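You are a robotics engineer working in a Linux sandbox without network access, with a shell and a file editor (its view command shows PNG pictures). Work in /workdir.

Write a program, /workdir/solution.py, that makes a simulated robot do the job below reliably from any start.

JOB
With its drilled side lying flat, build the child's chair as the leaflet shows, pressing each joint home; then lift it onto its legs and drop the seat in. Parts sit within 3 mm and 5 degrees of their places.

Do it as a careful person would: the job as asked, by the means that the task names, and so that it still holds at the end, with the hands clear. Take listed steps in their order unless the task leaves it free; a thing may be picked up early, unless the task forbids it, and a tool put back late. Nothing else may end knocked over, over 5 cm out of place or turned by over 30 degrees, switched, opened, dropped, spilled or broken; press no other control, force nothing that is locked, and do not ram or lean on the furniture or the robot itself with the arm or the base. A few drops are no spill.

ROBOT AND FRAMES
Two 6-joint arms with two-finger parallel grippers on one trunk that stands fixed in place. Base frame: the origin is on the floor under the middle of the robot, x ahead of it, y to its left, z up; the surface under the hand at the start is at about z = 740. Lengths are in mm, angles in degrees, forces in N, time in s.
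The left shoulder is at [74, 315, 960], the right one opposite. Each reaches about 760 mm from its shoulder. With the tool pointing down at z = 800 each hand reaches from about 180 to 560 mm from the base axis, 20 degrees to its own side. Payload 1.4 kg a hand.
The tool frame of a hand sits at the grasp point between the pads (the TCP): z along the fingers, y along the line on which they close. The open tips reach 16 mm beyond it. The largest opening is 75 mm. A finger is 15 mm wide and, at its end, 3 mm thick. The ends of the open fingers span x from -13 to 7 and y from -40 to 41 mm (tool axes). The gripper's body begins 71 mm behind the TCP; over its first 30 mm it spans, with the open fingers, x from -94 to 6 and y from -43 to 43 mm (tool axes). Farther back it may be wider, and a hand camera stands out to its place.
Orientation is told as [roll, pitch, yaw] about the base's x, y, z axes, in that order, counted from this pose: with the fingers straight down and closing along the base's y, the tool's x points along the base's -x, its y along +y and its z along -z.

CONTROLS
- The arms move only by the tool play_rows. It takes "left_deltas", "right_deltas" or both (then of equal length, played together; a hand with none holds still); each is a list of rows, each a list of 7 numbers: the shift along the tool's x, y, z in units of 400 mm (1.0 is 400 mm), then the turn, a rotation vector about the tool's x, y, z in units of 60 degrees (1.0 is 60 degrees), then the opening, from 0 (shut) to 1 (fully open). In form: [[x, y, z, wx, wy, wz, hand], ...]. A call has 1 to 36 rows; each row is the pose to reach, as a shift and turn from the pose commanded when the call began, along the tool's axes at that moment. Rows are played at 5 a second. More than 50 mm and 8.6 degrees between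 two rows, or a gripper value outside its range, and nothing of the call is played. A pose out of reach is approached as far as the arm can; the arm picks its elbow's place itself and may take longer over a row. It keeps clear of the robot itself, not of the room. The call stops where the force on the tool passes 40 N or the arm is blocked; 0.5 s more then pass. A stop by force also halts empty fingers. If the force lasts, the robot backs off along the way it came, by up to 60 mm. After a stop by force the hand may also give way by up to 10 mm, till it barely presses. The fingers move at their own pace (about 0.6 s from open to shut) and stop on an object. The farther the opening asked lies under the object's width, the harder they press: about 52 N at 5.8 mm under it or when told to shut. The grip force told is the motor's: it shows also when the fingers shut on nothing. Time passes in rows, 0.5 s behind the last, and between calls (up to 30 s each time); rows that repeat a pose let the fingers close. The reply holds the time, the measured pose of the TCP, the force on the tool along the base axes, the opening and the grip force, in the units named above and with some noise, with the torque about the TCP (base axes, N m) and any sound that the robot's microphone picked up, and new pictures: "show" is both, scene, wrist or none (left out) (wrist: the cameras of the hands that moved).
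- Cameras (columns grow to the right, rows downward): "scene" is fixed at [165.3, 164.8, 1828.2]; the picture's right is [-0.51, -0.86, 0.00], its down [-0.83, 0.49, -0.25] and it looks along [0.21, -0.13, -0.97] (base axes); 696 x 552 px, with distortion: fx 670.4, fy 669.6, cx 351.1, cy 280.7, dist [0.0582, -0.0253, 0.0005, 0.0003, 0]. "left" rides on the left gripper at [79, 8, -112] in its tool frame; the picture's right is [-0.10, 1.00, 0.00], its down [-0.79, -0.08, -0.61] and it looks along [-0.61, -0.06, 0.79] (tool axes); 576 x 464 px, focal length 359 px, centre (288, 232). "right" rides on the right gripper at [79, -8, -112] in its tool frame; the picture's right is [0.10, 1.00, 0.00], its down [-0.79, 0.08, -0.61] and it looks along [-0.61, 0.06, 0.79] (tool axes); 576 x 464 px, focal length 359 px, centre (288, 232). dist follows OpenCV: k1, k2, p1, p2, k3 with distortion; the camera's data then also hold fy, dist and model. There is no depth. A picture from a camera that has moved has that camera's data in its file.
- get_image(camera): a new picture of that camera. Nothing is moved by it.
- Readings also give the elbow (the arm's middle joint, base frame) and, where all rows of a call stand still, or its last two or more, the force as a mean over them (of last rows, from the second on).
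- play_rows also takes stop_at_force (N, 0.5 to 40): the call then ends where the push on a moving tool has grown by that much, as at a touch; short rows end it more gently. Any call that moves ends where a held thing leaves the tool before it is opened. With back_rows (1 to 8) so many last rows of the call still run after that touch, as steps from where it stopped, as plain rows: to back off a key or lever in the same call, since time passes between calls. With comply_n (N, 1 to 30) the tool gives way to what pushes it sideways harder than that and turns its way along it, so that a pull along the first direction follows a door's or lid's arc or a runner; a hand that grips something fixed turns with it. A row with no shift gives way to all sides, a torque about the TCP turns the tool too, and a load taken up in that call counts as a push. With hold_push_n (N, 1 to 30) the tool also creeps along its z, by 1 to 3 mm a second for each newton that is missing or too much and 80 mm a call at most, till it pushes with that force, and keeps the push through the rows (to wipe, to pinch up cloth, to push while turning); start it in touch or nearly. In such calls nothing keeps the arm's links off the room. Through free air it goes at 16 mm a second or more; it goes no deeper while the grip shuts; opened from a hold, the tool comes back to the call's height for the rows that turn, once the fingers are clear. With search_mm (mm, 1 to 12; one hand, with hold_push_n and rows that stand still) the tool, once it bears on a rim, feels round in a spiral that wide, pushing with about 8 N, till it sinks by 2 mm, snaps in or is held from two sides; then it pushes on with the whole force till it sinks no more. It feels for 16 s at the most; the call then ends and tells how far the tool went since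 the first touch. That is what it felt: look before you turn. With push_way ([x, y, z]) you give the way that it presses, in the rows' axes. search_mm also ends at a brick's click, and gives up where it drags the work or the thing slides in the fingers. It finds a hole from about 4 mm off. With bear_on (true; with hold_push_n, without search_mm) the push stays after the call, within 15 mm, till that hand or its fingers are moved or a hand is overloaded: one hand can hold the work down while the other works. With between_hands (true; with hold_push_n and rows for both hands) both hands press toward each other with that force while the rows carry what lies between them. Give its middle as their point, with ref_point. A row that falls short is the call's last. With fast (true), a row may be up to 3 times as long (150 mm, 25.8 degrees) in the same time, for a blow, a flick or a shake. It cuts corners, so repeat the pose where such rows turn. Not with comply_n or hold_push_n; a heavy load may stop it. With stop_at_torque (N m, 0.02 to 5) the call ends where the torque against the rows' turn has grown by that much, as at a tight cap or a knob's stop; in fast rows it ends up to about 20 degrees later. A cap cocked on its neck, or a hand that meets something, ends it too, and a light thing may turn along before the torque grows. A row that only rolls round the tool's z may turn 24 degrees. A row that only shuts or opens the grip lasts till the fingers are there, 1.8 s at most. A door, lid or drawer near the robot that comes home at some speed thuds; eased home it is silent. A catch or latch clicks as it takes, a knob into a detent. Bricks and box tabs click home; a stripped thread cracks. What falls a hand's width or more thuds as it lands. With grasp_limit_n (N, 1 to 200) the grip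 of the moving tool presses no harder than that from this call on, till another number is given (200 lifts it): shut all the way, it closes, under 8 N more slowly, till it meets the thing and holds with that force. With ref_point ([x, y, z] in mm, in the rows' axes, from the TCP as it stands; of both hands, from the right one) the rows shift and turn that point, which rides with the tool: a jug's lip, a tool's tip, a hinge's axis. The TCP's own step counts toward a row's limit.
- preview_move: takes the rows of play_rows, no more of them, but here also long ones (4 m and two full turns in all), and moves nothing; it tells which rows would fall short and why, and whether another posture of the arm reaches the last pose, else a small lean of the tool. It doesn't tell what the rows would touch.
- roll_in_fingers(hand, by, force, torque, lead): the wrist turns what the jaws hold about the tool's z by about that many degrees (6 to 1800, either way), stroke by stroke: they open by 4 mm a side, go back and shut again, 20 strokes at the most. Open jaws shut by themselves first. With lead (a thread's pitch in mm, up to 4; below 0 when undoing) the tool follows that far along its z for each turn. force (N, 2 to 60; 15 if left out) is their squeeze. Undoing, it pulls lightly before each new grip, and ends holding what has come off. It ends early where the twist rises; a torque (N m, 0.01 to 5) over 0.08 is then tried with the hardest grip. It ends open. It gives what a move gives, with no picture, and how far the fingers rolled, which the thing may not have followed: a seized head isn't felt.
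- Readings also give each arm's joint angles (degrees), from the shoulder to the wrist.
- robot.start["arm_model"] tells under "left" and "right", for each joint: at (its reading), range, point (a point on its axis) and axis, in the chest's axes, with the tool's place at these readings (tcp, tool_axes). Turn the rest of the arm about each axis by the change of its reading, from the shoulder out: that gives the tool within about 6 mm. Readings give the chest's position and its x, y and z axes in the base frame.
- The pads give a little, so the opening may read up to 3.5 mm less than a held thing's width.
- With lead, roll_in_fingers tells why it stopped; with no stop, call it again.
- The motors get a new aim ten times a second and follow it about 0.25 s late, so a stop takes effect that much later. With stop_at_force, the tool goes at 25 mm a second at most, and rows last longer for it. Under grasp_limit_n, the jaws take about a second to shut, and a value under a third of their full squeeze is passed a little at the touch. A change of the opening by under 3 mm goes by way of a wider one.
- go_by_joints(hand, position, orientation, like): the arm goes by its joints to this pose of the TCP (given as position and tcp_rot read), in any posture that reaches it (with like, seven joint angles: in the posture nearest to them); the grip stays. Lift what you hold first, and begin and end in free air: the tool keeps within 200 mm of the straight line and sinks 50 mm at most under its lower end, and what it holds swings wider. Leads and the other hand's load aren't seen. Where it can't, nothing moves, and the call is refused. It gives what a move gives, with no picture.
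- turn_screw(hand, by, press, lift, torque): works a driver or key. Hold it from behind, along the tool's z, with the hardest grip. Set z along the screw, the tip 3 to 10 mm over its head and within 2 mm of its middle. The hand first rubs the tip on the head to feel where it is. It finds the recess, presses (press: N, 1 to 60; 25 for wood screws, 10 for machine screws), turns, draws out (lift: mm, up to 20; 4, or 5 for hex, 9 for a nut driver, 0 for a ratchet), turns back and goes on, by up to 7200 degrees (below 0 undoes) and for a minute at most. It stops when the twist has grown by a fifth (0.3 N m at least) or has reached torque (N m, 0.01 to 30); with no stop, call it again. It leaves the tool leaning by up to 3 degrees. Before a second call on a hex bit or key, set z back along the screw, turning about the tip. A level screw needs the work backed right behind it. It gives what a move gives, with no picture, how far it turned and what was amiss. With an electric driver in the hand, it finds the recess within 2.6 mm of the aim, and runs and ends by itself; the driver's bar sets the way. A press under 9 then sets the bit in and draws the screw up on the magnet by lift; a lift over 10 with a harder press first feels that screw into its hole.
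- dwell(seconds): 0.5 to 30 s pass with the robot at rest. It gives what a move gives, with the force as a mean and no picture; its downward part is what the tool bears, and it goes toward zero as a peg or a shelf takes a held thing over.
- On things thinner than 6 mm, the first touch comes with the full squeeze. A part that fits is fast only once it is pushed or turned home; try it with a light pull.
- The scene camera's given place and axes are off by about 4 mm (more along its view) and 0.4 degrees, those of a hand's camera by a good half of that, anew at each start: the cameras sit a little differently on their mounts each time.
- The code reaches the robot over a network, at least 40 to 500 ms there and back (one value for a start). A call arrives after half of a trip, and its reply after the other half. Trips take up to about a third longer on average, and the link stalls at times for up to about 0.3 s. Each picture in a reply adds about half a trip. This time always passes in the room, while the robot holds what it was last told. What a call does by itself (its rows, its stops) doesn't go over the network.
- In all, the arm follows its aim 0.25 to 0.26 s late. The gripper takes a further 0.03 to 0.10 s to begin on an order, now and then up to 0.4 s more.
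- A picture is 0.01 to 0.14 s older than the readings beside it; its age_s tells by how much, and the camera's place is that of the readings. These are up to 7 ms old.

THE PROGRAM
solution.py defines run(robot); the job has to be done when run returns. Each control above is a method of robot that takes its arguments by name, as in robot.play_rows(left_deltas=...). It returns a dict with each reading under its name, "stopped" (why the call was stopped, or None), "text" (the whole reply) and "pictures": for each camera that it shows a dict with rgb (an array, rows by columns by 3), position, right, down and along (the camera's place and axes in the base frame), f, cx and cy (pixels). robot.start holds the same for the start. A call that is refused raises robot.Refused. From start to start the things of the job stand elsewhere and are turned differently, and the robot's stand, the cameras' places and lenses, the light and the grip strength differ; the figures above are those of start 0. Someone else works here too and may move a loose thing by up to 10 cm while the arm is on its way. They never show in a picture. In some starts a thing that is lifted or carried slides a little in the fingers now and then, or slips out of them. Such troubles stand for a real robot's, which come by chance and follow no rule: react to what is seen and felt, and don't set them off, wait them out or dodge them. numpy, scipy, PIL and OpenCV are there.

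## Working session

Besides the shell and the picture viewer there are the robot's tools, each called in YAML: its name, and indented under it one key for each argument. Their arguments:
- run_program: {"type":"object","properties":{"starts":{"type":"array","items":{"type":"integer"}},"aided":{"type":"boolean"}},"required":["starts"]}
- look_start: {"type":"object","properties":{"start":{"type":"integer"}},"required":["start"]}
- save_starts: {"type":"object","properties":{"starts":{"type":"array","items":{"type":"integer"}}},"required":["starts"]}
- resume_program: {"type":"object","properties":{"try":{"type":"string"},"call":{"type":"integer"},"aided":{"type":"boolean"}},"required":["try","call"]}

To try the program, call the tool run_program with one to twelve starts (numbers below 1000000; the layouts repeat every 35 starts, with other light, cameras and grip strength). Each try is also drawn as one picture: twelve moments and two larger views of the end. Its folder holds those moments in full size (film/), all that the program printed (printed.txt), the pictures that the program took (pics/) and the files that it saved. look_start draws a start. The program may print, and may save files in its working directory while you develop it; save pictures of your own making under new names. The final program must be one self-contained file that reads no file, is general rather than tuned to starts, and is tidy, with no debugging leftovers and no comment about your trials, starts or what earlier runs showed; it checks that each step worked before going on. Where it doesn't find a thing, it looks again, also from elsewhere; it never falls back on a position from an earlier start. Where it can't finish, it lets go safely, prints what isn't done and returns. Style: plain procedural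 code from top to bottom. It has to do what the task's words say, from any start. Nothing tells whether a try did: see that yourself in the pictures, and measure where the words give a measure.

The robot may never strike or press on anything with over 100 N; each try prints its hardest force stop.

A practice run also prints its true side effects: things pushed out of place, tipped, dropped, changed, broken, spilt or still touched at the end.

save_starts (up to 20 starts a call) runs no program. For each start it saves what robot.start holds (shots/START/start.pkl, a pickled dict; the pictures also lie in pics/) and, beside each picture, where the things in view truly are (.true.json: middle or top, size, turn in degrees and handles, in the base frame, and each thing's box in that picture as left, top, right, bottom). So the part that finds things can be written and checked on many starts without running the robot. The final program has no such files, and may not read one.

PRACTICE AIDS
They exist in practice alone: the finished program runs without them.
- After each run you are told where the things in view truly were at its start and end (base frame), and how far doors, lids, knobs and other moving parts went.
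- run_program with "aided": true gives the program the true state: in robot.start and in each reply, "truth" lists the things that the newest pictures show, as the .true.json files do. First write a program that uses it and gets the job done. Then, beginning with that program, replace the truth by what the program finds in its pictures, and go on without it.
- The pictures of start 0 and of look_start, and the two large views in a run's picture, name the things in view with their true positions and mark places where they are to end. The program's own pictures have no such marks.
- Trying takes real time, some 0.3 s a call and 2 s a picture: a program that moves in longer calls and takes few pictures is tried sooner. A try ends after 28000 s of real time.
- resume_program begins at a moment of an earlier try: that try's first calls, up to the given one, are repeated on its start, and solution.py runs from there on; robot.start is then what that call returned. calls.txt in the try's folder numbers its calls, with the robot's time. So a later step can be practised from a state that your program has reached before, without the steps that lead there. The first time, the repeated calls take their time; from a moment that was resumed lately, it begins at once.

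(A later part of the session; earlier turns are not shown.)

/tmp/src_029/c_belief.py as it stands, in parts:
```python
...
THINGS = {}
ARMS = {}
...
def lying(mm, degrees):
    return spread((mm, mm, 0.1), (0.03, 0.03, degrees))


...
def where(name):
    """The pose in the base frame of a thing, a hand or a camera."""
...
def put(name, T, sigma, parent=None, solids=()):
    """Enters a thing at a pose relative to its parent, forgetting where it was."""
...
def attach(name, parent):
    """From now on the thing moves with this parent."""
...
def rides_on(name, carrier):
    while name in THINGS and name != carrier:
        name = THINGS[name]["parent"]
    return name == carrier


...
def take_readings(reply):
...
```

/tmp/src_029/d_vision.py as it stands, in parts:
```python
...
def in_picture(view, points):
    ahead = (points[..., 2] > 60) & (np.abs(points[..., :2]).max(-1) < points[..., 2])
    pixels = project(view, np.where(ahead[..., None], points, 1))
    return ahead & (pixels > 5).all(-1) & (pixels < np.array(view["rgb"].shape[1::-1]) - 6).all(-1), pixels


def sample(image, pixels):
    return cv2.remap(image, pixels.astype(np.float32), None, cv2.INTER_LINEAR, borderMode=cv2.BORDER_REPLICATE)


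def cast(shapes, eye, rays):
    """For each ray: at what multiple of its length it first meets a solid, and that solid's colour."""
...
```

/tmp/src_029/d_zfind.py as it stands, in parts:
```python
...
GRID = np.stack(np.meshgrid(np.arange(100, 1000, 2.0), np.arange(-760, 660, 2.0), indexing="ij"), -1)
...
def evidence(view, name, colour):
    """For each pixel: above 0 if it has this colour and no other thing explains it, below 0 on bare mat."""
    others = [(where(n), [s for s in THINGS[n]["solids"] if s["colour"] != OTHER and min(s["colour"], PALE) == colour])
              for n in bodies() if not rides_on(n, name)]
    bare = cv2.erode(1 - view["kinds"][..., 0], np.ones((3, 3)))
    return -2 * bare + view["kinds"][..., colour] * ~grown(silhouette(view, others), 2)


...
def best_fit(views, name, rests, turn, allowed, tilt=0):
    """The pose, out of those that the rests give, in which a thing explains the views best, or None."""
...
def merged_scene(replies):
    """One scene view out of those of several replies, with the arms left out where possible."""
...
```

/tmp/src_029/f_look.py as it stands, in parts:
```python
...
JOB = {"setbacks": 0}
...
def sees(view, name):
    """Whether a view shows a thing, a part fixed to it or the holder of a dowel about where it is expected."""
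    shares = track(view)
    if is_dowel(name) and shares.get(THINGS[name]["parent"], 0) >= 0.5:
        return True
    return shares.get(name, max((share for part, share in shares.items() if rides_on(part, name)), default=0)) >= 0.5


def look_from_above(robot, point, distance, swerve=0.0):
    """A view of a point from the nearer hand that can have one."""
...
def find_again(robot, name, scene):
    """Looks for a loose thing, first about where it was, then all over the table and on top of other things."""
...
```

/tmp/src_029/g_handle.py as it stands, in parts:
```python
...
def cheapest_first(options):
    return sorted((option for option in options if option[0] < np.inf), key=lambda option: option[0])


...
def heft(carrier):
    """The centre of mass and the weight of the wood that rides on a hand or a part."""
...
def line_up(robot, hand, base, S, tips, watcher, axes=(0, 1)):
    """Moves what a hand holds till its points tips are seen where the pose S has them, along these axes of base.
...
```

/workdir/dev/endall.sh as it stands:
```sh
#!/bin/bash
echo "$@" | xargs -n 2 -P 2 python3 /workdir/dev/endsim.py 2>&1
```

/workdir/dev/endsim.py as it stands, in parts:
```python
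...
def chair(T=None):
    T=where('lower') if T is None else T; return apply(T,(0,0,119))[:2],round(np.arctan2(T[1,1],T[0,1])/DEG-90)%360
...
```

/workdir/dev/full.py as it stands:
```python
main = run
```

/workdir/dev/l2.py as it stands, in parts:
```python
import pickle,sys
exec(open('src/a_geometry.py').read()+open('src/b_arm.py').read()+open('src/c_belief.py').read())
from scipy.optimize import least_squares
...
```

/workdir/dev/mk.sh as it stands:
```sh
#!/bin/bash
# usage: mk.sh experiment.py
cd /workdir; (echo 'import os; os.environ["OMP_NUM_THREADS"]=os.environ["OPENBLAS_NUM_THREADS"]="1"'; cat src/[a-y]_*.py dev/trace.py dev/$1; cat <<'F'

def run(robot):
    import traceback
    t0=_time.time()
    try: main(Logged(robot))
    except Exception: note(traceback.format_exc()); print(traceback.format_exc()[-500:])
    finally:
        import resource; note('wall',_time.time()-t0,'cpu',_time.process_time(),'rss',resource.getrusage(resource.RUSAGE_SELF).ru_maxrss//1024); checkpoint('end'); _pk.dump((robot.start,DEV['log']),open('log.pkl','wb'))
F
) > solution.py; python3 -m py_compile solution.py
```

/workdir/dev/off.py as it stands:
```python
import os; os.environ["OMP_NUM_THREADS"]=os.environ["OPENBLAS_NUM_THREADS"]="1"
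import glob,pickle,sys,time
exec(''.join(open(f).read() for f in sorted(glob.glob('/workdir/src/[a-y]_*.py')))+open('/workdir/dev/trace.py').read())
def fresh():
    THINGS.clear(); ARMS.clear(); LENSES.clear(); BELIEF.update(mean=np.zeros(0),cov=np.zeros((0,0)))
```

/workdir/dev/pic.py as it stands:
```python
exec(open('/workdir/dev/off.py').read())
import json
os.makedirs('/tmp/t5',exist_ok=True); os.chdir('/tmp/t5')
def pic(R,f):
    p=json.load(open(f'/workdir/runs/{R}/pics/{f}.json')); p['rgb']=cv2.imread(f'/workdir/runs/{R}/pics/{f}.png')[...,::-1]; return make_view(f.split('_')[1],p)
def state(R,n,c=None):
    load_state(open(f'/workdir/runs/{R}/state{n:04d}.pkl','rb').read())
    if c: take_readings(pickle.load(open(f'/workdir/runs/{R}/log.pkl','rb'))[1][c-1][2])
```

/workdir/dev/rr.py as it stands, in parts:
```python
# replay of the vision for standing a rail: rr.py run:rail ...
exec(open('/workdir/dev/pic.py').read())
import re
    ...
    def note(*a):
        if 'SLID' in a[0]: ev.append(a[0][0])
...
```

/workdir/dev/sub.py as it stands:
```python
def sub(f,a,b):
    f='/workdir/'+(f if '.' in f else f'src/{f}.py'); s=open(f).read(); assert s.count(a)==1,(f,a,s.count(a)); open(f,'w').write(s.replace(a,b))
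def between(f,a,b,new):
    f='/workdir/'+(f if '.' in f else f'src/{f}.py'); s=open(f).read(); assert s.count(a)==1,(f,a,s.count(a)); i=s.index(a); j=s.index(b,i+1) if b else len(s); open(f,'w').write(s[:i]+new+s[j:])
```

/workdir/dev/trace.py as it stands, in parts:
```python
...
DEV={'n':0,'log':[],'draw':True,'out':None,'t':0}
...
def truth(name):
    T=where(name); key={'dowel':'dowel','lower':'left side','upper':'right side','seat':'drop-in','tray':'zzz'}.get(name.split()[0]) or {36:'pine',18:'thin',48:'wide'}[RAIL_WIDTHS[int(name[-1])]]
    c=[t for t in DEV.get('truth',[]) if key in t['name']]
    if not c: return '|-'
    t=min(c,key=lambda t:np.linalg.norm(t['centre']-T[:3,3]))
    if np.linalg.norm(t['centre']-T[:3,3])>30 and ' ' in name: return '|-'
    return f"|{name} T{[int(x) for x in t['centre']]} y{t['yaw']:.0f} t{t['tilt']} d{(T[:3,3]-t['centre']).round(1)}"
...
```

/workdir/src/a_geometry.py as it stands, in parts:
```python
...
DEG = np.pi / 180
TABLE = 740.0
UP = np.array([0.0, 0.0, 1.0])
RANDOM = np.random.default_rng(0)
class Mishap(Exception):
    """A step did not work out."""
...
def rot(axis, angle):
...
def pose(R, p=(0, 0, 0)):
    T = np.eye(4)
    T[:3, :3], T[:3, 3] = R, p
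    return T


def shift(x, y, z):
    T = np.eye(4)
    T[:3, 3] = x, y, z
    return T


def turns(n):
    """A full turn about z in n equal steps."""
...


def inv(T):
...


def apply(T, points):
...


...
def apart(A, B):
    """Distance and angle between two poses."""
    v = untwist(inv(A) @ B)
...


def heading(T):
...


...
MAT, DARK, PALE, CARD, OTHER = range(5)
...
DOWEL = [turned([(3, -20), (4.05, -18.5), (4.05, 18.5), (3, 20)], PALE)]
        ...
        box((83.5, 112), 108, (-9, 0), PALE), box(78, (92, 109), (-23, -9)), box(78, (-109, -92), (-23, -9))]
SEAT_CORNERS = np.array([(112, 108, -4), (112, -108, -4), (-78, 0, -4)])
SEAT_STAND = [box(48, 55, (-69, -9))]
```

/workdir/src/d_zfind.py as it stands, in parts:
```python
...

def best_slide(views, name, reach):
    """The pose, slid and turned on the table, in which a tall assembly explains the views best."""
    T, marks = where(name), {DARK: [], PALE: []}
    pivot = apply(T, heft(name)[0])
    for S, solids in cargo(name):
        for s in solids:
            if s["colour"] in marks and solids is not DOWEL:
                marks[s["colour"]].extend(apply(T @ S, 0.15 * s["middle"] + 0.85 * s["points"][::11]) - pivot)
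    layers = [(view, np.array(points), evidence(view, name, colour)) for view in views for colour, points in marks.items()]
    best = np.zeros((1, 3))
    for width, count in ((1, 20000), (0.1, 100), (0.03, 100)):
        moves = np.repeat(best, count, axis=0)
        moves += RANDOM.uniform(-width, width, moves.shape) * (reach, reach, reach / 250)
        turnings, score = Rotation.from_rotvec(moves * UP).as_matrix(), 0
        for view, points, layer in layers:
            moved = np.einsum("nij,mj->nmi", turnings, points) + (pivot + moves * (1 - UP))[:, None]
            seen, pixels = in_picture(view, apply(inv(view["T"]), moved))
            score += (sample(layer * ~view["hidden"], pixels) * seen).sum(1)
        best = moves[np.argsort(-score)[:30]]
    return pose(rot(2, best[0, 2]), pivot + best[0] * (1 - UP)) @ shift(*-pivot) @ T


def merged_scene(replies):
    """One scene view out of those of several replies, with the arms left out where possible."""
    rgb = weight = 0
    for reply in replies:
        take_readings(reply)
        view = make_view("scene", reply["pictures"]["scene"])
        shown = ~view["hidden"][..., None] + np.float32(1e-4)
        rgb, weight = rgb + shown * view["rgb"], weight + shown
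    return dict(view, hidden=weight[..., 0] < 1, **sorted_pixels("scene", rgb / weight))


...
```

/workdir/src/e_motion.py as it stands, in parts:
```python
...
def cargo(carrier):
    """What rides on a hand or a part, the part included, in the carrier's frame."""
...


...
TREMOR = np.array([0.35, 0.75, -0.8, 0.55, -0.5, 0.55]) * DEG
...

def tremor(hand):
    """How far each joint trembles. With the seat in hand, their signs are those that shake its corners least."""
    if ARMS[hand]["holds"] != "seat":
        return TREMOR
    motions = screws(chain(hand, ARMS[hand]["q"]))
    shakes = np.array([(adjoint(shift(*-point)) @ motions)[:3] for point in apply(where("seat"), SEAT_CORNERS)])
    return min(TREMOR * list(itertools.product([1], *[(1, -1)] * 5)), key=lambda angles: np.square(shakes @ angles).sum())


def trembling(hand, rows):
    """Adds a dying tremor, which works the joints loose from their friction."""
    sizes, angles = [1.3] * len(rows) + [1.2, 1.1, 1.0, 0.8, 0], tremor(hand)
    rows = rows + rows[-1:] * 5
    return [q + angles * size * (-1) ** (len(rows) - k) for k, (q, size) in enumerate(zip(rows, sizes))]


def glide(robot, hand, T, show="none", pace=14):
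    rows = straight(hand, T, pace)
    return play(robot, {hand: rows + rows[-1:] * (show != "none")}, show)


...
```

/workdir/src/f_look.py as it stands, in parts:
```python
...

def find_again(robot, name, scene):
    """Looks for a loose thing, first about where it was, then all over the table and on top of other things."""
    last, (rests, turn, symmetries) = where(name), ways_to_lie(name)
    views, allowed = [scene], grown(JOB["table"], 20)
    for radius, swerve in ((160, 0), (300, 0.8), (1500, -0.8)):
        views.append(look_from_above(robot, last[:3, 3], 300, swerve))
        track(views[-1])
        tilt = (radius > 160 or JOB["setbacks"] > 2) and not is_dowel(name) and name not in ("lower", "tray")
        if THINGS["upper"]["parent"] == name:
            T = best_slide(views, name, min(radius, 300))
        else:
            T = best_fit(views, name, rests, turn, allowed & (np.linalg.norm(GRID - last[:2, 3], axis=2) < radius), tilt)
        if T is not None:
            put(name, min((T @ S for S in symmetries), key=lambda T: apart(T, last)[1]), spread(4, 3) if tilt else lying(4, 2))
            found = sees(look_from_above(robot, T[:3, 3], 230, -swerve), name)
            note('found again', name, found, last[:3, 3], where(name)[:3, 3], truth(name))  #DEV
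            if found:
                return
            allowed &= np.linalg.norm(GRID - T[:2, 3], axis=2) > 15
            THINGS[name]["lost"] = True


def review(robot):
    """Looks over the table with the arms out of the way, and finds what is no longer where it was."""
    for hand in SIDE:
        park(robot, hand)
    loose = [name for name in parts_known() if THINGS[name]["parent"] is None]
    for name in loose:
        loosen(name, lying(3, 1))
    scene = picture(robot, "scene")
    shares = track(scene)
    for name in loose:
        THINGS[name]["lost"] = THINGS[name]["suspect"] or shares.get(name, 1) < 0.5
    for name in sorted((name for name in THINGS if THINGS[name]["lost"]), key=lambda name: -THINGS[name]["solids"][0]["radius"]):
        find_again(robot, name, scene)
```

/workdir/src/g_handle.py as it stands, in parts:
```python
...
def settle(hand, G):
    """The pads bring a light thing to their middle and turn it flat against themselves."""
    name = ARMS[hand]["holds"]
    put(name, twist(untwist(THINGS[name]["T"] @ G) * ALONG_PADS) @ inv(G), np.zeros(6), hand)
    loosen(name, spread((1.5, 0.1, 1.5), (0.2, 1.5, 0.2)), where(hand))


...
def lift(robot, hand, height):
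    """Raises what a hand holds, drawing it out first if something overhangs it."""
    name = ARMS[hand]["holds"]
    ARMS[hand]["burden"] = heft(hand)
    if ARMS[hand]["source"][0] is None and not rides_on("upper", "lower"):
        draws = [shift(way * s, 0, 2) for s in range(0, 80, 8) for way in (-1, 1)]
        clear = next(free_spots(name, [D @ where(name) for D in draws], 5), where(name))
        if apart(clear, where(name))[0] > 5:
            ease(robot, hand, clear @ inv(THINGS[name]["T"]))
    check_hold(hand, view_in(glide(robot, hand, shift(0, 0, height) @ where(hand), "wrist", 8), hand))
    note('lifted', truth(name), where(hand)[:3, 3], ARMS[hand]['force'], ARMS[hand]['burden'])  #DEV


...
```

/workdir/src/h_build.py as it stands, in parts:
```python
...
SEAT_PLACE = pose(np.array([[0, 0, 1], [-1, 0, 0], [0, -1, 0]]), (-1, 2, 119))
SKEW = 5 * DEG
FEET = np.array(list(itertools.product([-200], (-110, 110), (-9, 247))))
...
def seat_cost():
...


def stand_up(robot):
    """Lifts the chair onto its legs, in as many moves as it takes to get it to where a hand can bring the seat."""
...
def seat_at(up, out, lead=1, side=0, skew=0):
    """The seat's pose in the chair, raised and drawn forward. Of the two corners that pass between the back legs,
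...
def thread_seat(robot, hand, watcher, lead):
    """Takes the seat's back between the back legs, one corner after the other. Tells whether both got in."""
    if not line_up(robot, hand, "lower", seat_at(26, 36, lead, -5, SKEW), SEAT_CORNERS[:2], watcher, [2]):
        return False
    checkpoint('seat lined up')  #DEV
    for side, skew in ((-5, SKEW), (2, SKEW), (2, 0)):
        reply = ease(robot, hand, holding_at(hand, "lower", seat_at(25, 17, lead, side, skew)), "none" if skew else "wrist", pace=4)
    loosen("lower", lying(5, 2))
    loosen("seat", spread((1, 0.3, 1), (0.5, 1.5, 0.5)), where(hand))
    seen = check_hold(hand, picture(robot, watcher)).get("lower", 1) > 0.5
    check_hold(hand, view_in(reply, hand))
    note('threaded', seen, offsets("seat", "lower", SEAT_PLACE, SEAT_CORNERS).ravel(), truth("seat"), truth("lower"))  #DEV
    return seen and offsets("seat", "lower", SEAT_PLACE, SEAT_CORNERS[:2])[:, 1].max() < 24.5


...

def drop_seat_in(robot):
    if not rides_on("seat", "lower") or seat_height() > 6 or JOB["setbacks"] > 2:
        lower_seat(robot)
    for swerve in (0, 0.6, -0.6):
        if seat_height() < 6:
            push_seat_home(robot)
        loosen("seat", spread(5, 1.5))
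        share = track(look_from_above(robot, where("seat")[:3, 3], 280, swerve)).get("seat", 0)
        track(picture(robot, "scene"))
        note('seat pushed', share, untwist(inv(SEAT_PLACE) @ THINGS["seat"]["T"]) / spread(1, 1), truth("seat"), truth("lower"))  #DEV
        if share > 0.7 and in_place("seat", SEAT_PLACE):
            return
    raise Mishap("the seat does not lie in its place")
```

```bash
cd /workdir && cat > /tmp/e.py <<'E'
exec(open('/workdir/dev/sub.py').read())
between('e_motion','def tremor(hand):','def glide(','''def trembling(hand, rows):
    """Adds a dying tremor, which works the joints loose from their friction.
    The seat is held in a posture in which the joints offset one another with other signs."""
    tremor = TREMOR * ((1, 1, 1, -1, -1, -1) if ARMS[hand]["holds"] == "seat" else 1)
    sizes = [1.3] * len(rows) + [1.2, 1.1, 1.0, 0.8, 0]
    rows = rows + rows[-1:] * 5
    return [q + tremor * size * (-1) ** (len(rows) - k) for k, (q, size) in enumerate(zip(rows, sizes))]


''')
sub('a_geometry','SEAT_CORNERS = np.array([(112, 108, -4), (112, -108, -4), (-78, 0, -4)])\n','')
sub('h_build','SKEW = 5','SEAT_CORNERS = np.array([(112, 108, -4), (112, -108, -4), (-78, 0, -4)])\nSKEW = 5')
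sub('h_build','''    """Takes the seat's back between the back legs, one corner after the other. Tells whether both got in."""
    if not line_up(robot, hand, "lower", seat_at(26, 36, lead, -5, SKEW)''','''    """Takes one back corner of the seat between the back legs, leans it on its leg and swings the other in.
    Tells whether both got in."""
    if not line_up(robot, hand, "lower", seat_at(26, 36, lead, -9, SKEW)''')
sub('h_build','((-5, SKEW), (2, SKEW), (2, 0))','((-9, SKEW), (5, SKEW), (5, 0))')
sub('h_build','''def drop_seat_in(robot):
    if not rides_on''','''def drop_seat_in(robot):
    if JOB["setbacks"] and not rides_on("seat", "lower") and seat_cost() == np.inf:
        stand_up(robot)
    if not rides_on''')
# chair slid
sub('g_handle','''    name = ARMS[hand]["holds"]
    ARMS[hand]["burden"] = heft(hand)
''','''    name = ARMS[hand]["holds"]
    ARMS[hand]["burden"], gripped = heft(hand), inv(THINGS[name]["T"])[:3, 3]
''')
sub('g_handle','''ARMS[hand]['force'], ARMS[hand]['burden'])  #DEV
''','''ARMS[hand]['force'], ARMS[hand]['burden'], apply(THINGS[name]["T"], gripped))  #DEV
    if ARMS[hand]["burden"][1] > 6 and apply(THINGS[name]["T"], gripped)[2] > 6:
        raise Mishap("the chair has slid toward the fingertips")
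''')
between('d_zfind','def best_slide(','def merged_scene(','''def ways_to_fall():
    """The poses in which the chair may rest on the table under where it was, the least tipped first."""
    T, rests = where("lower") @ shift(0, 0, 119), []
    for up, height in ((T[:3, 2], 128), (-T[:3, 2], 128), (T[:3, 0], 200), (T[:3, 1], 110), (-T[:3, 1], 110)):
        righted = Rotation.from_quat([*np.cross(up, UP), 1.000001 + up[2]]).as_matrix() @ T[:3, :3]
        rests.append((-up[2], pose(righted, (*T[:2, 3], TABLE + height)) @ shift(0, 0, -119)))
    return [rest for _, rest in cheapest_first(rests)]


def best_slide(views, T, reach):
    """The score and the pose with which the chair, slid and turned on the table from T, explains the views best."""
    pivot, marks = apply(T, heft("lower")[0]), {DARK: [], PALE: []}
    for S, solids in cargo("lower"):
        for s in solids:
            if s["colour"] in marks and solids is not DOWEL:
                marks[s["colour"]].extend(apply(T @ S, 0.15 * s["middle"] + 0.85 * s["points"][::11]) - pivot)
    layers = [(view, np.array(points), evidence(view, "lower", colour)) for view in views for colour, points in marks.items()]
    best = np.zeros((1, 3))
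    for width, count in ((1, 20000), (0.1, 100), (0.03, 100)):
        moves = np.repeat(best, count, axis=0)
        moves += RANDOM.uniform(-width, width, moves.shape) * (reach, reach, reach / 250)
        turnings, score = Rotation.from_rotvec(moves * UP).as_matrix(), 0
        for view, points, layer in layers:
            moved = np.einsum("nij,mj->nmi", turnings, points) + (pivot + moves * (1 - UP))[:, None]
            seen, pixels = in_picture(view, apply(inv(view["T"]), moved))
            score += (sample(layer * ~view["hidden"], pixels) * seen).sum(1)
        best = moves[np.argsort(-score)[:30]]
    return score.max(), pose(rot(2, best[0, 2]), pivot + best[0] * (1 - UP)) @ shift(*-pivot) @ T


''')
E
python3 /tmp/e.py; ls runs/029_start100/pics | tail -70 | tr '\n' ' '; cat > /tmp/q.py <<'E'
exec(open('/workdir/dev/pic.py').read())
R='029_start100'
state(R,484,488)
import resource
attach('lower',None); ARMS['right'].update(holds=None); THINGS['lower']['lost']=True
state(R,484); T0=where('lower'); state(R,484,488); ARMS['right'].update(holds=None); put('lower',T0,np.zeros(6)); THINGS['lower']['lost']=True
v=pic(R,sys.argv[1])
for T in ways_to_fall():
    c=apply(T,(0,0,119))
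    for S in turns(3):
        t=time.time(); s,F=best_slide([v],shift(*c)@S@shift(*-c)@T,300)
        print(round(s),F[:3,3],F[2,:3],heading(F)/DEG,round(time.time()-t,1),resource.getrusage(resource.RUSAGE_SELF).ru_maxrss//1024)
E
grep -n "scene" runs/029_start100/notes.txt | tail
```

```text
528_right.json 528_right.png 529_right.json 529_right.png 530_right.json 530_right.png 534_right.json 534_right.png 539_right.json 539_right.png 541_scene.json 541_scene.png 542_left.json 542_left.png 543_left.json 543_left.png 544_left.json 544_left.png 545_left.json 545_left.png 546_left.json 546_left.png 547_left.json 547_left.png 548_left.json 548_left.png 551_scene.json 551_scene.png 552_left.json 552_left.png 553_left.json 553_left.png 554_left.json 554_left.png 555_left.json 555_left.png 556_left.json 556_left.png 558_scene.json 558_scene.png 559_scene.json 559_scene.png 560_scene.json 560_scene.png 561_scene.json 561_scene.png 562_scene.json 562_scene.png 563_scene.json 563_scene.png 564_scene.json 564_scene.png 565_left.json 565_left.png 567_scene.json 567_scene.png 568_left.json 568_left.png 570_scene.json 570_scene.png 571_left.json 571_left.png 572_left.json 572_left.png 573_left.json 573_left.png 574_left.json 574_left.png 575_left.json 575_left.png 835:[1683s c498]   view 246 scene 8 upper:0.12 rail 4:0.10 rail 0:0.07 rail 1:0.04 rail 3:0.08 dowel 3:0.17
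843:[1732s c505]   view 252 scene 2 
849:[1732s c506]   view 253 scene 2 
850:[1732s c507]   view 254 scene 2 
851:[1732s c508]   view 255 scene 2 
853:[1732s c509]   view 256 scene 2 
854:[1732s c510]   view 257 scene 2 
856:[1732s c511]   view 258 scene 2 
863:[1822s c514]   view 260 scene 2 
865:[1838s c517]   view 262 scene 2 
```

```bash
cd /workdir && cat > /tmp/e.py <<'E'
exec(open('/workdir/dev/sub.py').read())
between('d_zfind','def ways_to_fall(','def best_slide(','''def ways_to_fall(T):
    """The poses in which the chair may come to rest on the table from the pose T, the least turned first."""
    middle, rests = apply(T, (0, 0, 119)), []
    for axis, quarters, height in ((0, 0, 128), (0, 2, 128), (1, -1, 200), (0, 1, 110), (0, -1, 110)):
        M = T[:3, :3] @ rot(axis, -quarters * np.pi / 2)
        R = rot(2, np.arctan2(M[1, 0] - M[0, 1], M[0, 0] + M[1, 1])) @ rot(axis, quarters * np.pi / 2)
        rests += [shift(*middle[:2], TABLE + height) @ S @ pose(R) @ shift(0, 0, -119) for S in turns(3)]
    return sorted(rests, key=lambda rest: apart(rest, T)[1])


''')
sub('f_look','''            T = best_slide(views, name, min(radius, 300))
''','''            falls = ways_to_fall(last)[:1 if radius == 160 else None]
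            T = max((best_slide([scene, views[-1]], rest, min(radius, 300)) for rest in falls), key=lambda fit: fit[0])[1]
''')
E
python3 /tmp/e.py; grep -n -E "c48[7-9]|c49[0-5]" runs/029_start100/notes.txt | grep view | cut -c1-100;  ls runs/029_start100/pics | grep png | tail -48 | head -16 | tr '\n' ' '; cat > /tmp/q.py <<'E'
exec(open('/workdir/dev/pic.py').read())
R='029_start100'
import resource
state(R,484); T0=where('lower'); state(R,484,488); ARMS['right'].update(holds=None); put('lower',T0,np.zeros(6)); THINGS['lower']['lost']=True
v=pic(R,sys.argv[1])
for T in ways_to_fall(T0):
        t=time.time(); s,F=best_slide([v],T,300)
        print(round(s),F[:3,3],F[2,:3],heading(F)/DEG,round(time.time()-t,1),resource.getrusage(resource.RUSAGE_SELF).ru_maxrss//1024)
E
```

```text
817:[1596s c489]   view 238 scene 13 upper:0.03 rail 4:0.04 rail 0:0.03 rail 1:0.03 rail 2:0.12 rail
818:[1602s c490]   view 239 left 14 upper:0.03 rail 4:0.03 rail 5:0.05 rail 0:0.04 rail 1:0.03 rail 
819:[1609s c491]   view 240 left 8 lower:0.01 upper:0.06 rail 4:0.05 rail 5:0.05 rail 0:0.03 rail 1:
821:[1614s c492]   view 241 left 12 upper:0.03 rail 4:0.04 rail 5:0.06 rail 0:0.05 rail 1:0.04 rail 
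822:[1623s c493]   view 242 left 7 lower:0.01 upper:0.05 rail 4:0.06 rail 5:0.04 rail 0:0.02 rail 1:
824:[1627s c494]   view 243 left 10 seat:0.60 upper:0.05 rail 4:0.03 rail 5:0.04 rail 0:0.04 rail 1:
825:[1637s c495]   view 244 left 9 lower:0.02 upper:0.03 rail 4:0.10 rail 5:0.07 rail 0:0.04 rail 1:
484_right.png 485_left.png 486_right.png 487_left.png 488_right.png 489_left.png 495_right.png 497_right.png 502_right.png 507_right.png 513_right.png 518_right.png 523_right.png 528_right.png 529_right.png 530_right.png 
```

```bash
cd /workdir && sed -i 's/state(R,484,488)/state(R,484,488)/' /tmp/q.py && python3 /tmp/q.py 541_scene 2>&1 | tail -20;  ls runs/029_start100/pics | grep png | tail -32 | tr '\n' ' '
```

```text
33 [863.08 -50.29 940.  ] [1. 0. 0.] -12.259026359004686 1.6 412
43 [790.83 -53.01 850.  ] [ 0. -1.  0.] 68.17686537714403 1.1 413
98 [478.37  81.5  749.  ] [0. 0. 1.] 68.70239625991175 1.3 413
49 [561.89 114.82 987.  ] [ 0.  0. -1.] 161.448779064893 1.3 413
39 [818.03 -21.47 850.  ] [0. 1. 0.] -92.91208607892592 0.9 413
49 [412.89  46.   940.  ] [1. 0. 0.] 173.0980324641933 1.1 413
36 [ 573.21 -108.51  940.  ] [1. 0. 0.] -118.19238299398708 1.2 413
37 [ 624.36 -136.03  850.  ] [ 0. -1.  0.] -27.138068952933057 1.2 413
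46 [781.6  -61.16 850.  ] [ 0. -1.  0.] 65.13364962034758 1.0 413
34 [699.79 -39.64 749.  ] [0. 0. 1.] 149.04899335787943 1.3 413
40 [698.32  -9.02 749.  ] [0. 0. 1.] -14.128643189699176 1.2 413
57 [649.21   2.89 987.  ] [ 0.  0. -1.] 60.95103833571413 1.5 413
65 [659.75   9.86 987.  ] [ 0.  0. -1.] 68.46539258039134 1.2 413
39 [781.54 -64.8  850.  ] [0. 1. 0.] -110.8141804733294 0.9 413
32 [446.61  98.72 850.  ] [0. 1. 0.] 62.31999576564866 1.0 413
534_right.png 539_right.png 541_scene.png 542_left.png 543_left.png 544_left.png 545_left.png 546_left.png 547_left.png 548_left.png 551_scene.png 552_left.png 553_left.png 554_left.png 555_left.png 556_left.png 558_scene.png 559_scene.png 560_scene.png 561_scene.png 562_scene.png 563_scene.png 564_scene.png 565_left.png 567_scene.png 568_left.png 570_scene.png 571_left.png 572_left.png 573_left.png 574_left.png 575_left.png 
```

```bash
cd /workdir && cat > /tmp/e.py <<'E'
exec(open('/workdir/dev/sub.py').read())
between('f_look','''        if THINGS["upper"]["parent"] == name:
''','''        if T is not None:
            put(name, min((T @ S for S in symm''','''        T = best_fit(views, name, rests, turn, allowed & (np.linalg.norm(GRID - last[:2, 3], axis=2) < radius), tilt)
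''')
sub('f_look','''def review(robot):''','''def find_chair(robot, scene):
    """Looks for the built chair, which may have been moved or have fallen on any of its sides."""
    views, rests = [scene], ways_to_fall(where("lower"))
    for swerve in (0, 0.8, -0.8):
        fits = [best_slide(views, rests[0], 120)] + [best_slide(views, rest, 300) for rest in rests]
        put("lower", max(fits, key=lambda fit: fit[0])[1], lying(5, 2))
        views.append(look_from_above(robot, apply(where("lower"), (0, 0, 119)), 300, swerve))
        THINGS["lower"]["lost"] = not sees(views[-1], "lower")
        note('found again', THINGS["lower"]["lost"], [int(fit[0]) for fit in fits], truth("lower"))  #DEV
        if not THINGS["lower"]["lost"]:
            return
    raise Mishap("the chair is not found")


def review(robot):''')
sub('f_look','''        find_again(robot, name, scene)
''','''        if name == THINGS["upper"]["parent"]:
            find_chair(robot, scene)
        else:
            find_again(robot, name, scene)
''')
E
python3 /tmp/e.py; cat > /tmp/q.py <<'E'
exec(open('/workdir/dev/pic.py').read())
import re
def scenes(R):
    fs=sorted(glob.glob(f'/workdir/runs/{R}/pics/*_scene.png'),key=lambda f:int(os.path.basename(f).split('_')[0]))
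    log=pickle.load(open(f'/workdir/runs/{R}/log.pkl','rb'))[1]
    cs=[i+1 for i,(k,kw,r) in enumerate(log) if kw.get('camera')=='scene' or kw.get('show') in('both','scene')]
    return list(zip(cs[::-1],[os.path.basename(f)[:-4] for f in fs[::-1]]))
for R in sys.argv[1:]:
    c,f=scenes(R)[0]
    n=max(int(x[-8:-4]) for x in glob.glob(f'/workdir/runs/{R}/state*'))
    state(R,n,c); T0=where('lower'); THINGS['lower']['lost']=True
    v=pic(R,f); rests=ways_to_fall(shift(60,-50,0)@T0)
    fits=[best_slide([v],rests[0],120)]+[best_slide([v],T,300) for T in rests]
    print(R,f,[int(s) for s,_ in fits],np.array(apart(max(fits,key=lambda f:f[0])[1],T0))/(1,DEG),flush=True)
E
python3 /tmp/q.py 029_start{73,70,71} & python3 /tmp/q.py 029_start{76,99,101}; wait
```

```text
Traceback (most recent call last):
  File "/tmp/q.py", line 11, in <module>
    state(R,n,c); T0=where('lower'); THINGS['lower']['lost']=True
    ~~~~~^^^^^^^
  File "<string>", line 8, in state
  File "<string>", line 385, in take_readings
  File "<string>", line 379, in read_pose
KeyError: 'left_tcp_rot'
Traceback (most recent call last):
  File "/tmp/q.py", line 11, in <module>
    state(R,n,c); T0=where('lower'); THINGS['lower']['lost']=True
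    ~~~~~^^^^^^^
  File "<string>", line 8, in state
  File "<string>", line 385, in take_readings
  File "<string>", line 379, in read_pose
KeyError: 'left_tcp_rot'
```

```bash
cd /workdir && sed -i 's/state(R,n,c)/state(R,n,c-1 if R[-2:]!="73" else None)/' /tmp/q.py; python3 /tmp/q.py 029_start{73,70,71} & python3 /tmp/q.py 029_start{76,99,101}; wait
```

```text
029_start73 579_scene [86, 86, 48, 51, 28, 41, 42, 34, 23, 43, 33, 36, 33, 40, 41, 19] [2.68 0.37]
029_start76 580_scene [67, 67, 73, 93, 73, 89, 63, 60, 75, 81, 82, 74, 64, 84, 88, 70] [202.02  93.97]
029_start70 570_scene [103, 102, 91, 97, 82, 63, 71, 71, 81, 94, 74, 74, 76, 76, 74, 86] [2.16 0.31]
029_start99 601_scene [72, 71, 71, 68, 72, 69, 76, 74, 83, 66, 81, 81, 62, 62, 68, 82] [231.84 125.28]
029_start71 580_scene [60, 60, 81, 70, 81, 83, 64, 65, 71, 81, 79, 72, 78, 68, 73, 84] [148.89 108.43]
029_start101 610_scene [64, 64, 60, 30, 25, 33, 24, 24, 31, 31, 39, 6, 33, 26, 29, 33] [8.96 5.3 ]
```

```bash
cd /workdir && cat > /tmp/e.py <<'E'
exec(open('/workdir/dev/sub.py').read())
sub('f_look','''    """Looks for the built chair, which may have been moved or have fallen on any of its sides."""
    views, rests = [scene], ways_to_fall(where("lower"))
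    for swerve in (0, 0.8, -0.8):
        fits = [best_slide(views, rests[0], 120)] + [best_slide(views, rest, 300) for rest in rests]
''','''    """Looks for the built chair. One that has fallen from a height, or is not found as it was, may lie on any side."""
    views, rests = [scene], ways_to_fall(where("lower"))
    fallen = apart(rests[0], where("lower"))[0] > 100
    for swerve, count in ((0, 0), (0.8, 1), (-0.8, None)):
        fits = [best_slide(views, rests[0], 160)] + [best_slide(views, rest, 300) for rest in rests[:None if fallen else count]]
''')
E
python3 /tmp/e.py; sed -i 's/rests\[0\],120)\]+.*/rests[0],160)]/' /tmp/q.py;  python3 /tmp/q.py 029_start{73,70,71,72,74} & python3 /tmp/q.py 029_start{76,99,101,75}; wait
```

```text
029_start73 579_scene [86] [2.77 0.3 ]
029_start76 580_scene [67] [13.13  2.02]
029_start70 570_scene [103] [2.21 0.25]
029_start99 601_scene [72] [7.11 2.52]
029_start71 580_scene [61] [53.25 31.94]
029_start101 610_scene [64] [9.63 5.38]
029_start75 555_scene [86] [5.46 1.29]
029_start72 553_scene [63] [34.    5.94]
029_start74 592_scene [86] [11.12  3.78]
```

```bash
cd /workdir && grep -n -A22 "^def cast" src/d_vision.py; cat > /tmp/e.py <<'E'
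exec(open('/workdir/dev/sub.py').read())
between('d_zfind','''    pivot, marks = apply(T, heft("lower")[0])''','''    best = np.zeros((1, 3))''','''    pivot, shapes, layers = apply(T, (0, 0, 119)), [(T @ S, solids) for S, solids in cargo("lower") if solids is not DOWEL], []
    for view, colour in itertools.product(views, (DARK, PALE)):
        marks = np.vstack([apply(S, 0.15 * s["middle"] + 0.85 * s["points"][::9]) for S, solids in shapes for s in solids if s["colour"] == colour])
        rays = marks - view["T"][:3, 3]
        shown = (1 - cast(shapes, view["T"][:3, 3], rays)[0]) * np.linalg.norm(rays, axis=1) < 20
        layers.append((view, marks[shown] - pivot, evidence(view, "lower", colour)))
''')
E
python3 /tmp/e.py; sed -i 's/rests\[0\],160)\]/rests[0],160)]+[best_slide([v],T,300) for T in rests]/; s/,flush=True/,np.array(apart(fits[0][1],T0))\/(1,DEG),flush=True/' /tmp/q.py;  python3 /tmp/q.py 029_start{73,70,71,72,74} & python3 /tmp/q.py 029_start{76,99,101,75}; wait
```

```text
66:def cast(shapes, eye, rays):
67-    """For each ray: at what multiple of its length it first meets a solid, and that solid's colour."""
68-    depth, colour = np.full(len(rays), np.inf), np.full(len(rays), MAT)
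69-    units = rays / np.linalg.norm(rays, axis=1)[:, None]
70-    for T, solids in shapes:
71-        local_eye = apply(inv(T), eye)
72-        for s in solids:
73-            to = apply(T, s["middle"]) - eye
74-            beside = to @ to - s["radius"] ** 2
75-            near = np.flatnonzero(units @ to > np.sqrt(beside)) if beside > 0 else np.arange(len(rays))
76-            rate = (s["planes"][:, :3] @ T[:3, :3].T) @ rays[near].T + 1e-12
77-            t = -(s["planes"][:, :3] @ local_eye + s["planes"][:, 3])[:, None] / rate
78-            enter, leave = np.where(rate < 0, t, -np.inf).max(0), np.where(rate > 0, t, np.inf).min(0)
79-            hit = (enter < leave) & (enter > 0) & (enter < depth[near])
80-            depth[near[hit]], colour[near[hit]] = enter[hit], s["colour"]
81-    return depth, colour
82-
83-
84-def edge_points(name, eye, focal):
85-    """Rows of point, direction, colour and weight along the edges of a thing that face the eye.
86-    A dark face that is seen edge on mirrors what is behind it, so its edges are left out."""
87-    rows = []
88-    for s in THINGS[name]["solids"]:
029_start73 579_scene [75, 73, 33, 43, 22, 37, 30, 29, 20, 32, 38, 27, 28, 29, 34, 21] [3.05 0.71] [3.05 0.71]
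029_start76 580_scene [66, 66, 66, 55, 49, 55, 40, 35, 42, 49, 40, 46, 50, 53, 56, 43] [147.7   89.89] [17.07  0.49]
029_start70 570_scene [98, 97, 58, 58, 50, 55, 51, 52, 53, 64, 51, 54, 54, 49, 54, 52] [2.66 0.87] [2.66 0.87]
029_start99 601_scene [69, 69, 48, 57, 54, 42, 43, 51, 58, 37, 50, 58, 44, 45, 49, 48] [2.19 1.12] [2.19 1.12]
029_start71 580_scene [57, 57, 39, 58, 54, 53, 30, 35, 47, 36, 49, 53, 50, 46, 52, 42] [143.87  89.96] [14.44  7.7 ]
029_start101 610_scene [49, 48, 42, 11, 20, 22, 24, 24, 18, 20, 14, 6, 27, 18, 17, 29] [8.16 3.97] [8.16 3.97]
029_start72 553_scene [56, 55, 41, 41, 52, 36, 45, 31, 43, 38, 41, 29, 49, 37, 46, 35] [4.9  1.09] [4.9  1.09]
029_start75 555_scene [77, 77, 66, 63, 58, 56, 47, 38, 63, 62, 64, 37, 56, 56, 66, 60] [1.54 2.94] [1.54 2.94]
029_start74 592_scene [73, 73, 64, 39, 56, 42, 42, 40, 44, 29, 38, 26, 57, 25, 37, 43] [3.42 1.2 ] [3.42 1.2 ]
```

```bash
cd /workdir && sed -n 100,283p src/d_vision.py
```

```text
        rows.append(np.c_[p[k] + t[:, None] * (q - p)[k], ((q - p) / length[:, None])[k], np.full(len(k), s["colour"]),
                          (np.minimum(pixels / 8, np.sqrt(pixels / 8)) / counts)[k]])
    return np.vstack(rows)


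def outline(view, names):
    """The points of these things at which the picture should show a change of colour."""
    camera = where(view["camera"] + " camera")
    rows = []
    for k, name in enumerate(names):
        M = inv(camera) @ where(name)
        E = edge_points(name, inv(M)[:3, 3], view["f"][0])
        if is_dowel(name) and THINGS[name]["parent"] in ARMS:
            E = E[apply(THINGS[name]["T"], E[:, :3])[:, 2] > FINGER_SHADOW]
        rows.append(np.c_[apply(M, E[:, :3]), E[:, 3:6] @ M[:3, :3].T, E[:, 6:], np.full(len(E), k)])
    E = np.vstack(rows)
    E = E[in_picture(view, E[:, :3])[0]]
    X = E[:, :3]
    pixels = project(view, X)
    normals = (project(view, X + E[:, 3:6]) - pixels)[:, ::-1] * (1, -1)
    normals /= np.linalg.norm(normals, axis=1)[:, None] + 1e-9
    aside = np.pad(normals, ((0, 0), (0, 1))) * X[:, 2:] / view["f"][0]
    rays = np.vstack([X + k * aside for k in (0, -3, -0.2, 0.2, 3, -6, 6)]) @ camera[:3, :3].T
    shapes = [(where(n), THINGS[n]["solids"]) for n in bodies() if n != "room"] + present_arm("left") + present_arm("right")
    depth, colour = (a.reshape(7, -1) for a in cast(shapes, camera[:3, 3], rays))
    own = colour == E[:, 6]
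    beyond = np.where(own[2], colour[3], colour[2])
    good = ((depth[0] > 1 - 0.5 / X[:, 2]) & (colour[1] == colour[2]) & (colour[3] == colour[4]) & (own[2] != own[3])
            & (colour != OTHER).all(0) & ((E[:, 6] != CARD) | (beyond == MAT)))
    normals[own[3]] *= -1
    kind = np.where(E[:, 6] == DARK, 4, np.where(beyond == CARD, 3, 2))
    found = {"X": X, "pixels": pixels, "normals": normals, "kind": kind, "weight": E[:, 7], "owner": E[:, 8].astype(int)}
    return {key: value[good] for key, value in found.items()}


def pixel_rates(view, X, ways):
    """How far points move in the picture, along the given ways, with a small motion in the camera's frame."""
    g = np.c_[ways, -(ways * X[:, :2]).sum(1) / X[:, 2]] * view["f"][0] / X[:, 2:]
    return np.c_[g, np.cross(X, g)]


def find_edges(view, pixels, normals, kind, reach):
    """How far along each normal the colour kind ends, and whether such an end was found."""
    t = np.arange(-2 * reach - 8, 2 * reach + 9) / 2
    lines = pixels[:, None] + t[:, None] * normals[:, None]
    along, each = (normals[:, ::-1] * (1, -1))[:, None], np.arange(len(pixels))
    own = sample(view["kinds"], lines)[each, :, kind]
    rgb = view["rgb"].astype(np.float32)
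    rgb = np.mean([sample(rgb, lines + k * along) for k in (-1.5, -0.5, 0.5, 1.5)], axis=0)
    fit = own[:, 3:-13] * (1 - own[:, 13:-3])
    slope = np.linalg.norm(rgb[:, 10:-6] - rgb[:, 6:-10], axis=2)
    slope = np.minimum(slope / (slope * (fit > 0.3) + 1e-3).max(1)[:, None], 1)
    best = (np.minimum(fit, 0.5) * (0.5 + slope) * (1 - 0.3 * (t[8:-8] / reach) ** 2)).argmax(1)
    around = rgb[each[:, None], best[:, None] + np.arange(17)]
    change = around[:, 12:15].mean(1) - around[:, 2:5].mean(1)
    steep = np.einsum("ntc,nc->nt", around[:, 4:-2] - around[:, 2:-4], change)
    steep = np.maximum(steep - 0.3 * steep.max(1)[:, None], 0)
    return t[best + 8] + steep @ np.arange(-2.5, 3, 0.5) / (steep.sum(1) + 1e-9), fit[each, best] > 0.3


def rough_match(view, line, root, unsure, stages):
    """Tries random changes of the unknowns, root @ z, and gives the z whose outline fits best."""
    some = np.argsort(RANDOM.random(len(unsure)) / np.minimum(unsure, 5) ** 2)[:220]
    X, pixels, normals, kind, owner, weight = (line[key][some] for key in ("X", "pixels", "normals", "kind", "owner", "weight"))
    motion = root[:-3].reshape(-1, 6, root.shape[1])[owner]
    rates = np.stack([np.einsum("ni,nij->jn", pixel_rates(view, X, np.tile(way, (len(X), 1))), motion)
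                      for way in np.eye(2)], -1)
    best, each = np.zeros((1, root.shape[1])), np.arange(len(X))
    for width, step in stages:
        tries = np.repeat(best, 1500 // len(best), axis=0)
        tries = np.vstack([best, tries + width * RANDOM.normal(size=tries.shape) * RANDOM.uniform(0.2, 1.3, (len(tries), 1))])
        at = pixels + np.tensordot(tries, rates, 1)
        inside, outside = (sample(view["kinds"], at + s * step * normals)[:, each, kind] for s in (-1, 1))
        best = tries[np.argsort(-(inside * (1 - outside)) @ weight)[:12]]
    return best[0]


def match(view, names):
    """Fits the unknowns to a picture. Gives the new mean and covariance, for each thing in sight the
    share of its outline that was found, and the things that took a random search. The belief is left as it was."""
    prior, cov = BELIEF["mean"].copy(), BELIEF["cov"]
    camera, lens = view["camera"] + " camera", LENSES[view["camera"]]["at"]
    result, rough = (prior, cov, {}), []
    for round_ in range(9):
        line = outline(view, names)
        n = len(line["X"])
        if n < 6:
            break
        into, own = adjoint(inv(where(camera))), sensitivity(camera)
        G = np.vstack([into @ (sensitivity(name) - own) for name in names] + [np.eye(len(prior))[lens]])
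        S = G @ cov @ G.T
        A = np.zeros((n, len(G)))
        A[np.arange(n)[:, None], 6 * line["owner"][:, None] + np.arange(6)] = pixel_rates(view, line["X"], line["normals"])
        A[:, -3:] = np.c_[((line["pixels"] - view["centre"]) * line["normals"]).sum(1), line["kind"] == 4, line["kind"] < 4]
        unsure = np.sqrt(((A @ S) * A).sum(1))
        if round_ == 0:
            reach = int(np.clip(3 * np.sort(unsure)[-4] + 2, 4, 14))
            rough = [name for k, name in enumerate(names) if (unsure[line["owner"] == k] > 5).sum() > 3]
        if rough and round_ < 2:
            values, vectors = np.linalg.eigh(S)
            values, vectors = values[values > 1e-11], vectors[:, values > 1e-11]
            z = rough_match(view, line, vectors * np.sqrt(values), unsure, SEARCH_STAGES[round_])
            BELIEF["mean"] = BELIEF["mean"] + cov @ G.T @ (vectors / np.sqrt(values)) @ z
            continue
        offsets, found = find_edges(view, line["pixels"], line["normals"], line["kind"], reach)
        offsets -= A[:, -2:] @ BELIEF["mean"][lens][1:]
        misfit, total = offsets, offsets + A @ G @ (BELIEF["mean"] - prior)
        noise = np.hypot(0.45, 0.15 * view["f"][0] / line["X"][:, 2])
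        for k in range(8):
            w = found * line["weight"] / noise ** 2 / (1 + (misfit / np.maximum(reach / 1.5 ** k, 1.5 * noise)) ** 2) ** 2
            H = A.T @ (A * w[:, None])
            gain = np.linalg.inv(np.eye(len(S)) + H @ S)
            pull = gain @ (A.T @ (w * total))
            misfit = total - A @ S @ pull
        BELIEF["mean"] = prior + cov @ G.T @ pull
        hits = found & (np.abs(misfit) < 2.5 * noise)
        result = (BELIEF["mean"], cov - cov @ G.T @ gain @ H @ G @ cov,
                  {name: np.r_[hits[line["owner"] == k], 1, 1].mean() for k, name in enumerate(names) if (line["owner"] == k).sum() >= 6})
        moved = np.percentile(np.abs(offsets - misfit), 98)
        if reach <= 4 and moved < 2:
            break
        reach = int(np.clip(2 * moved, max(reach // 2, 3), reach))
    BELIEF["mean"] = prior
    return *result, rough


def best_match(view, names):
    """Tries again where a fit that hangs on chance leaves something unexplained."""
    fits = [match(view, names)]
    while len(fits) < 3 and any(fits[-1][2].get(name, 0) < 0.75 for name in fits[-1][3]):
        fits.append(match(view, names))
    return max(fits, key=lambda fit: sum(share - 0.5 for share in fit[2].values()))[:3]


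def adopt(mean, cov):
    BELIEF.update(mean=mean, cov=(cov + cov.T) / 2)
    for thing in THINGS.values():
        thing["T"] = thing["T"] @ twist(mean[thing["at"]])
        mean[thing["at"]] = 0


def track(view, names=None):
    """Learns from the things that the picture shows about where they are expected.
    Gives the share of each one's outline that was found."""
    names, shares = names or parts_known(), {}
    while names:
        mean, cov, seen = best_match(view, names)
        shares.update(seen)
        poor = [name for name in seen if seen[name] < 0.5]
        if all(is_dowel(name) and THINGS[name]["parent"] not in ARMS for name in poor) and len(poor) < len(seen):
            adopt(mean, cov)
            break
        names = [name for name in seen if name not in poor and not (is_dowel(name) and THINGS[name]["parent"] in poor)]
    view["T"] = where(view["camera"] + " camera")
    for name in shares:
        THINGS[name]["suspect"] |= shares[name] < 0.15 and THINGS[name]["parent"] is None
    trace_view(view, shares)  #DEV
    return shares


def sight_fingers(view):
    """Finds how a hand's camera sits on its mount from the outline of the fingers."""
    hand = view["camera"]
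    prior, cov, at = BELIEF["mean"].copy(), BELIEF["cov"], THINGS[hand + " camera"]["at"]
    lines = np.array([(np.linspace(a, b, 12)[::s] + (0, ARMS[hand]["gap"] / 2, 0)) * (1, s, 1)
                      for s in (-1, 1) for a, b in FINGER_EDGES])
    for reach in (18, 12, 8, 5, 3, 3):
        X = apply(inv(where(hand + " camera")) @ where(hand), lines)
        pixels = project(view, X)
        normals = np.repeat((pixels[:, -1] - pixels[:, 0])[:, ::-1] * (1, -1), 12, axis=0)
        normals /= np.linalg.norm(normals, axis=1)[:, None]
        offsets, found = find_edges(view, pixels.reshape(-1, 2), normals, np.zeros(len(normals), int), reach)
        A = -pixel_rates(view, X.reshape(-1, 3), normals)[found]
        noise = np.diag(0.6 * (1 + (offsets[found] * 4 / reach) ** 2))
        gain = cov[:, at] @ A.T @ np.linalg.inv(A @ cov[at, at] @ A.T + noise)
        BELIEF["mean"] = prior + gain @ (offsets[found] + A @ BELIEF["mean"][at])
    if (found & (np.abs(offsets) < 0.7)).sum() >= 30:
        adopt(BELIEF["mean"], cov - gain @ A @ cov[at])
        return True
    BELIEF["mean"] = prior
    return False
```

```bash
cd /workdir && cat > /tmp/q.py <<'E'
exec(open('/workdir/dev/pic.py').read())
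R='029_start100'
log=pickle.load(open(f'/workdir/runs/{R}/log.pkl','rb'))[1]
state(R,484); T0=where('lower'); state(R,484,488); ARMS['right'].update(holds=None); put('lower',T0,np.zeros(6)); THINGS['lower']['lost']=True
v=pic(R,'541_scene')
it=iter([(490,'542_left'),(491,'543_left'),(492,'544_left')])
def look_from_above(r,p,d,s):
    c,f=next(it); take_readings(log[c-1][2]); return pic(R,f)
t=time.time(); find_chair(None,v); print(where('lower'),heading(where('lower'))/DEG,time.time()-t)
E
python3 /tmp/q.py; tail -3 /tmp/t5/notes.txt; timeout 300 dev/endall.sh 3; dev/mk.sh full.py
```

```text
[[  0.38  -0.93   0.   478.91]
 [  0.93   0.38  -0.    80.28]
 [  0.     0.     1.   749.  ]
 [  0.     0.     0.     1.  ]] 67.85992102033504 14.366618394851685
[0s c0]   view 1 left 2 
[0s c0] found again False [16, 22, 36, 79, 39, 28, 30, 23, 33, 39, 27, 35, 44, 50, 29, 38] |-
3 3 [416. -58.] 250 ok 54s [543. -43.] 37 lL0.6[-28,-34,238,][0,-5,-8,] sR1.6 
```

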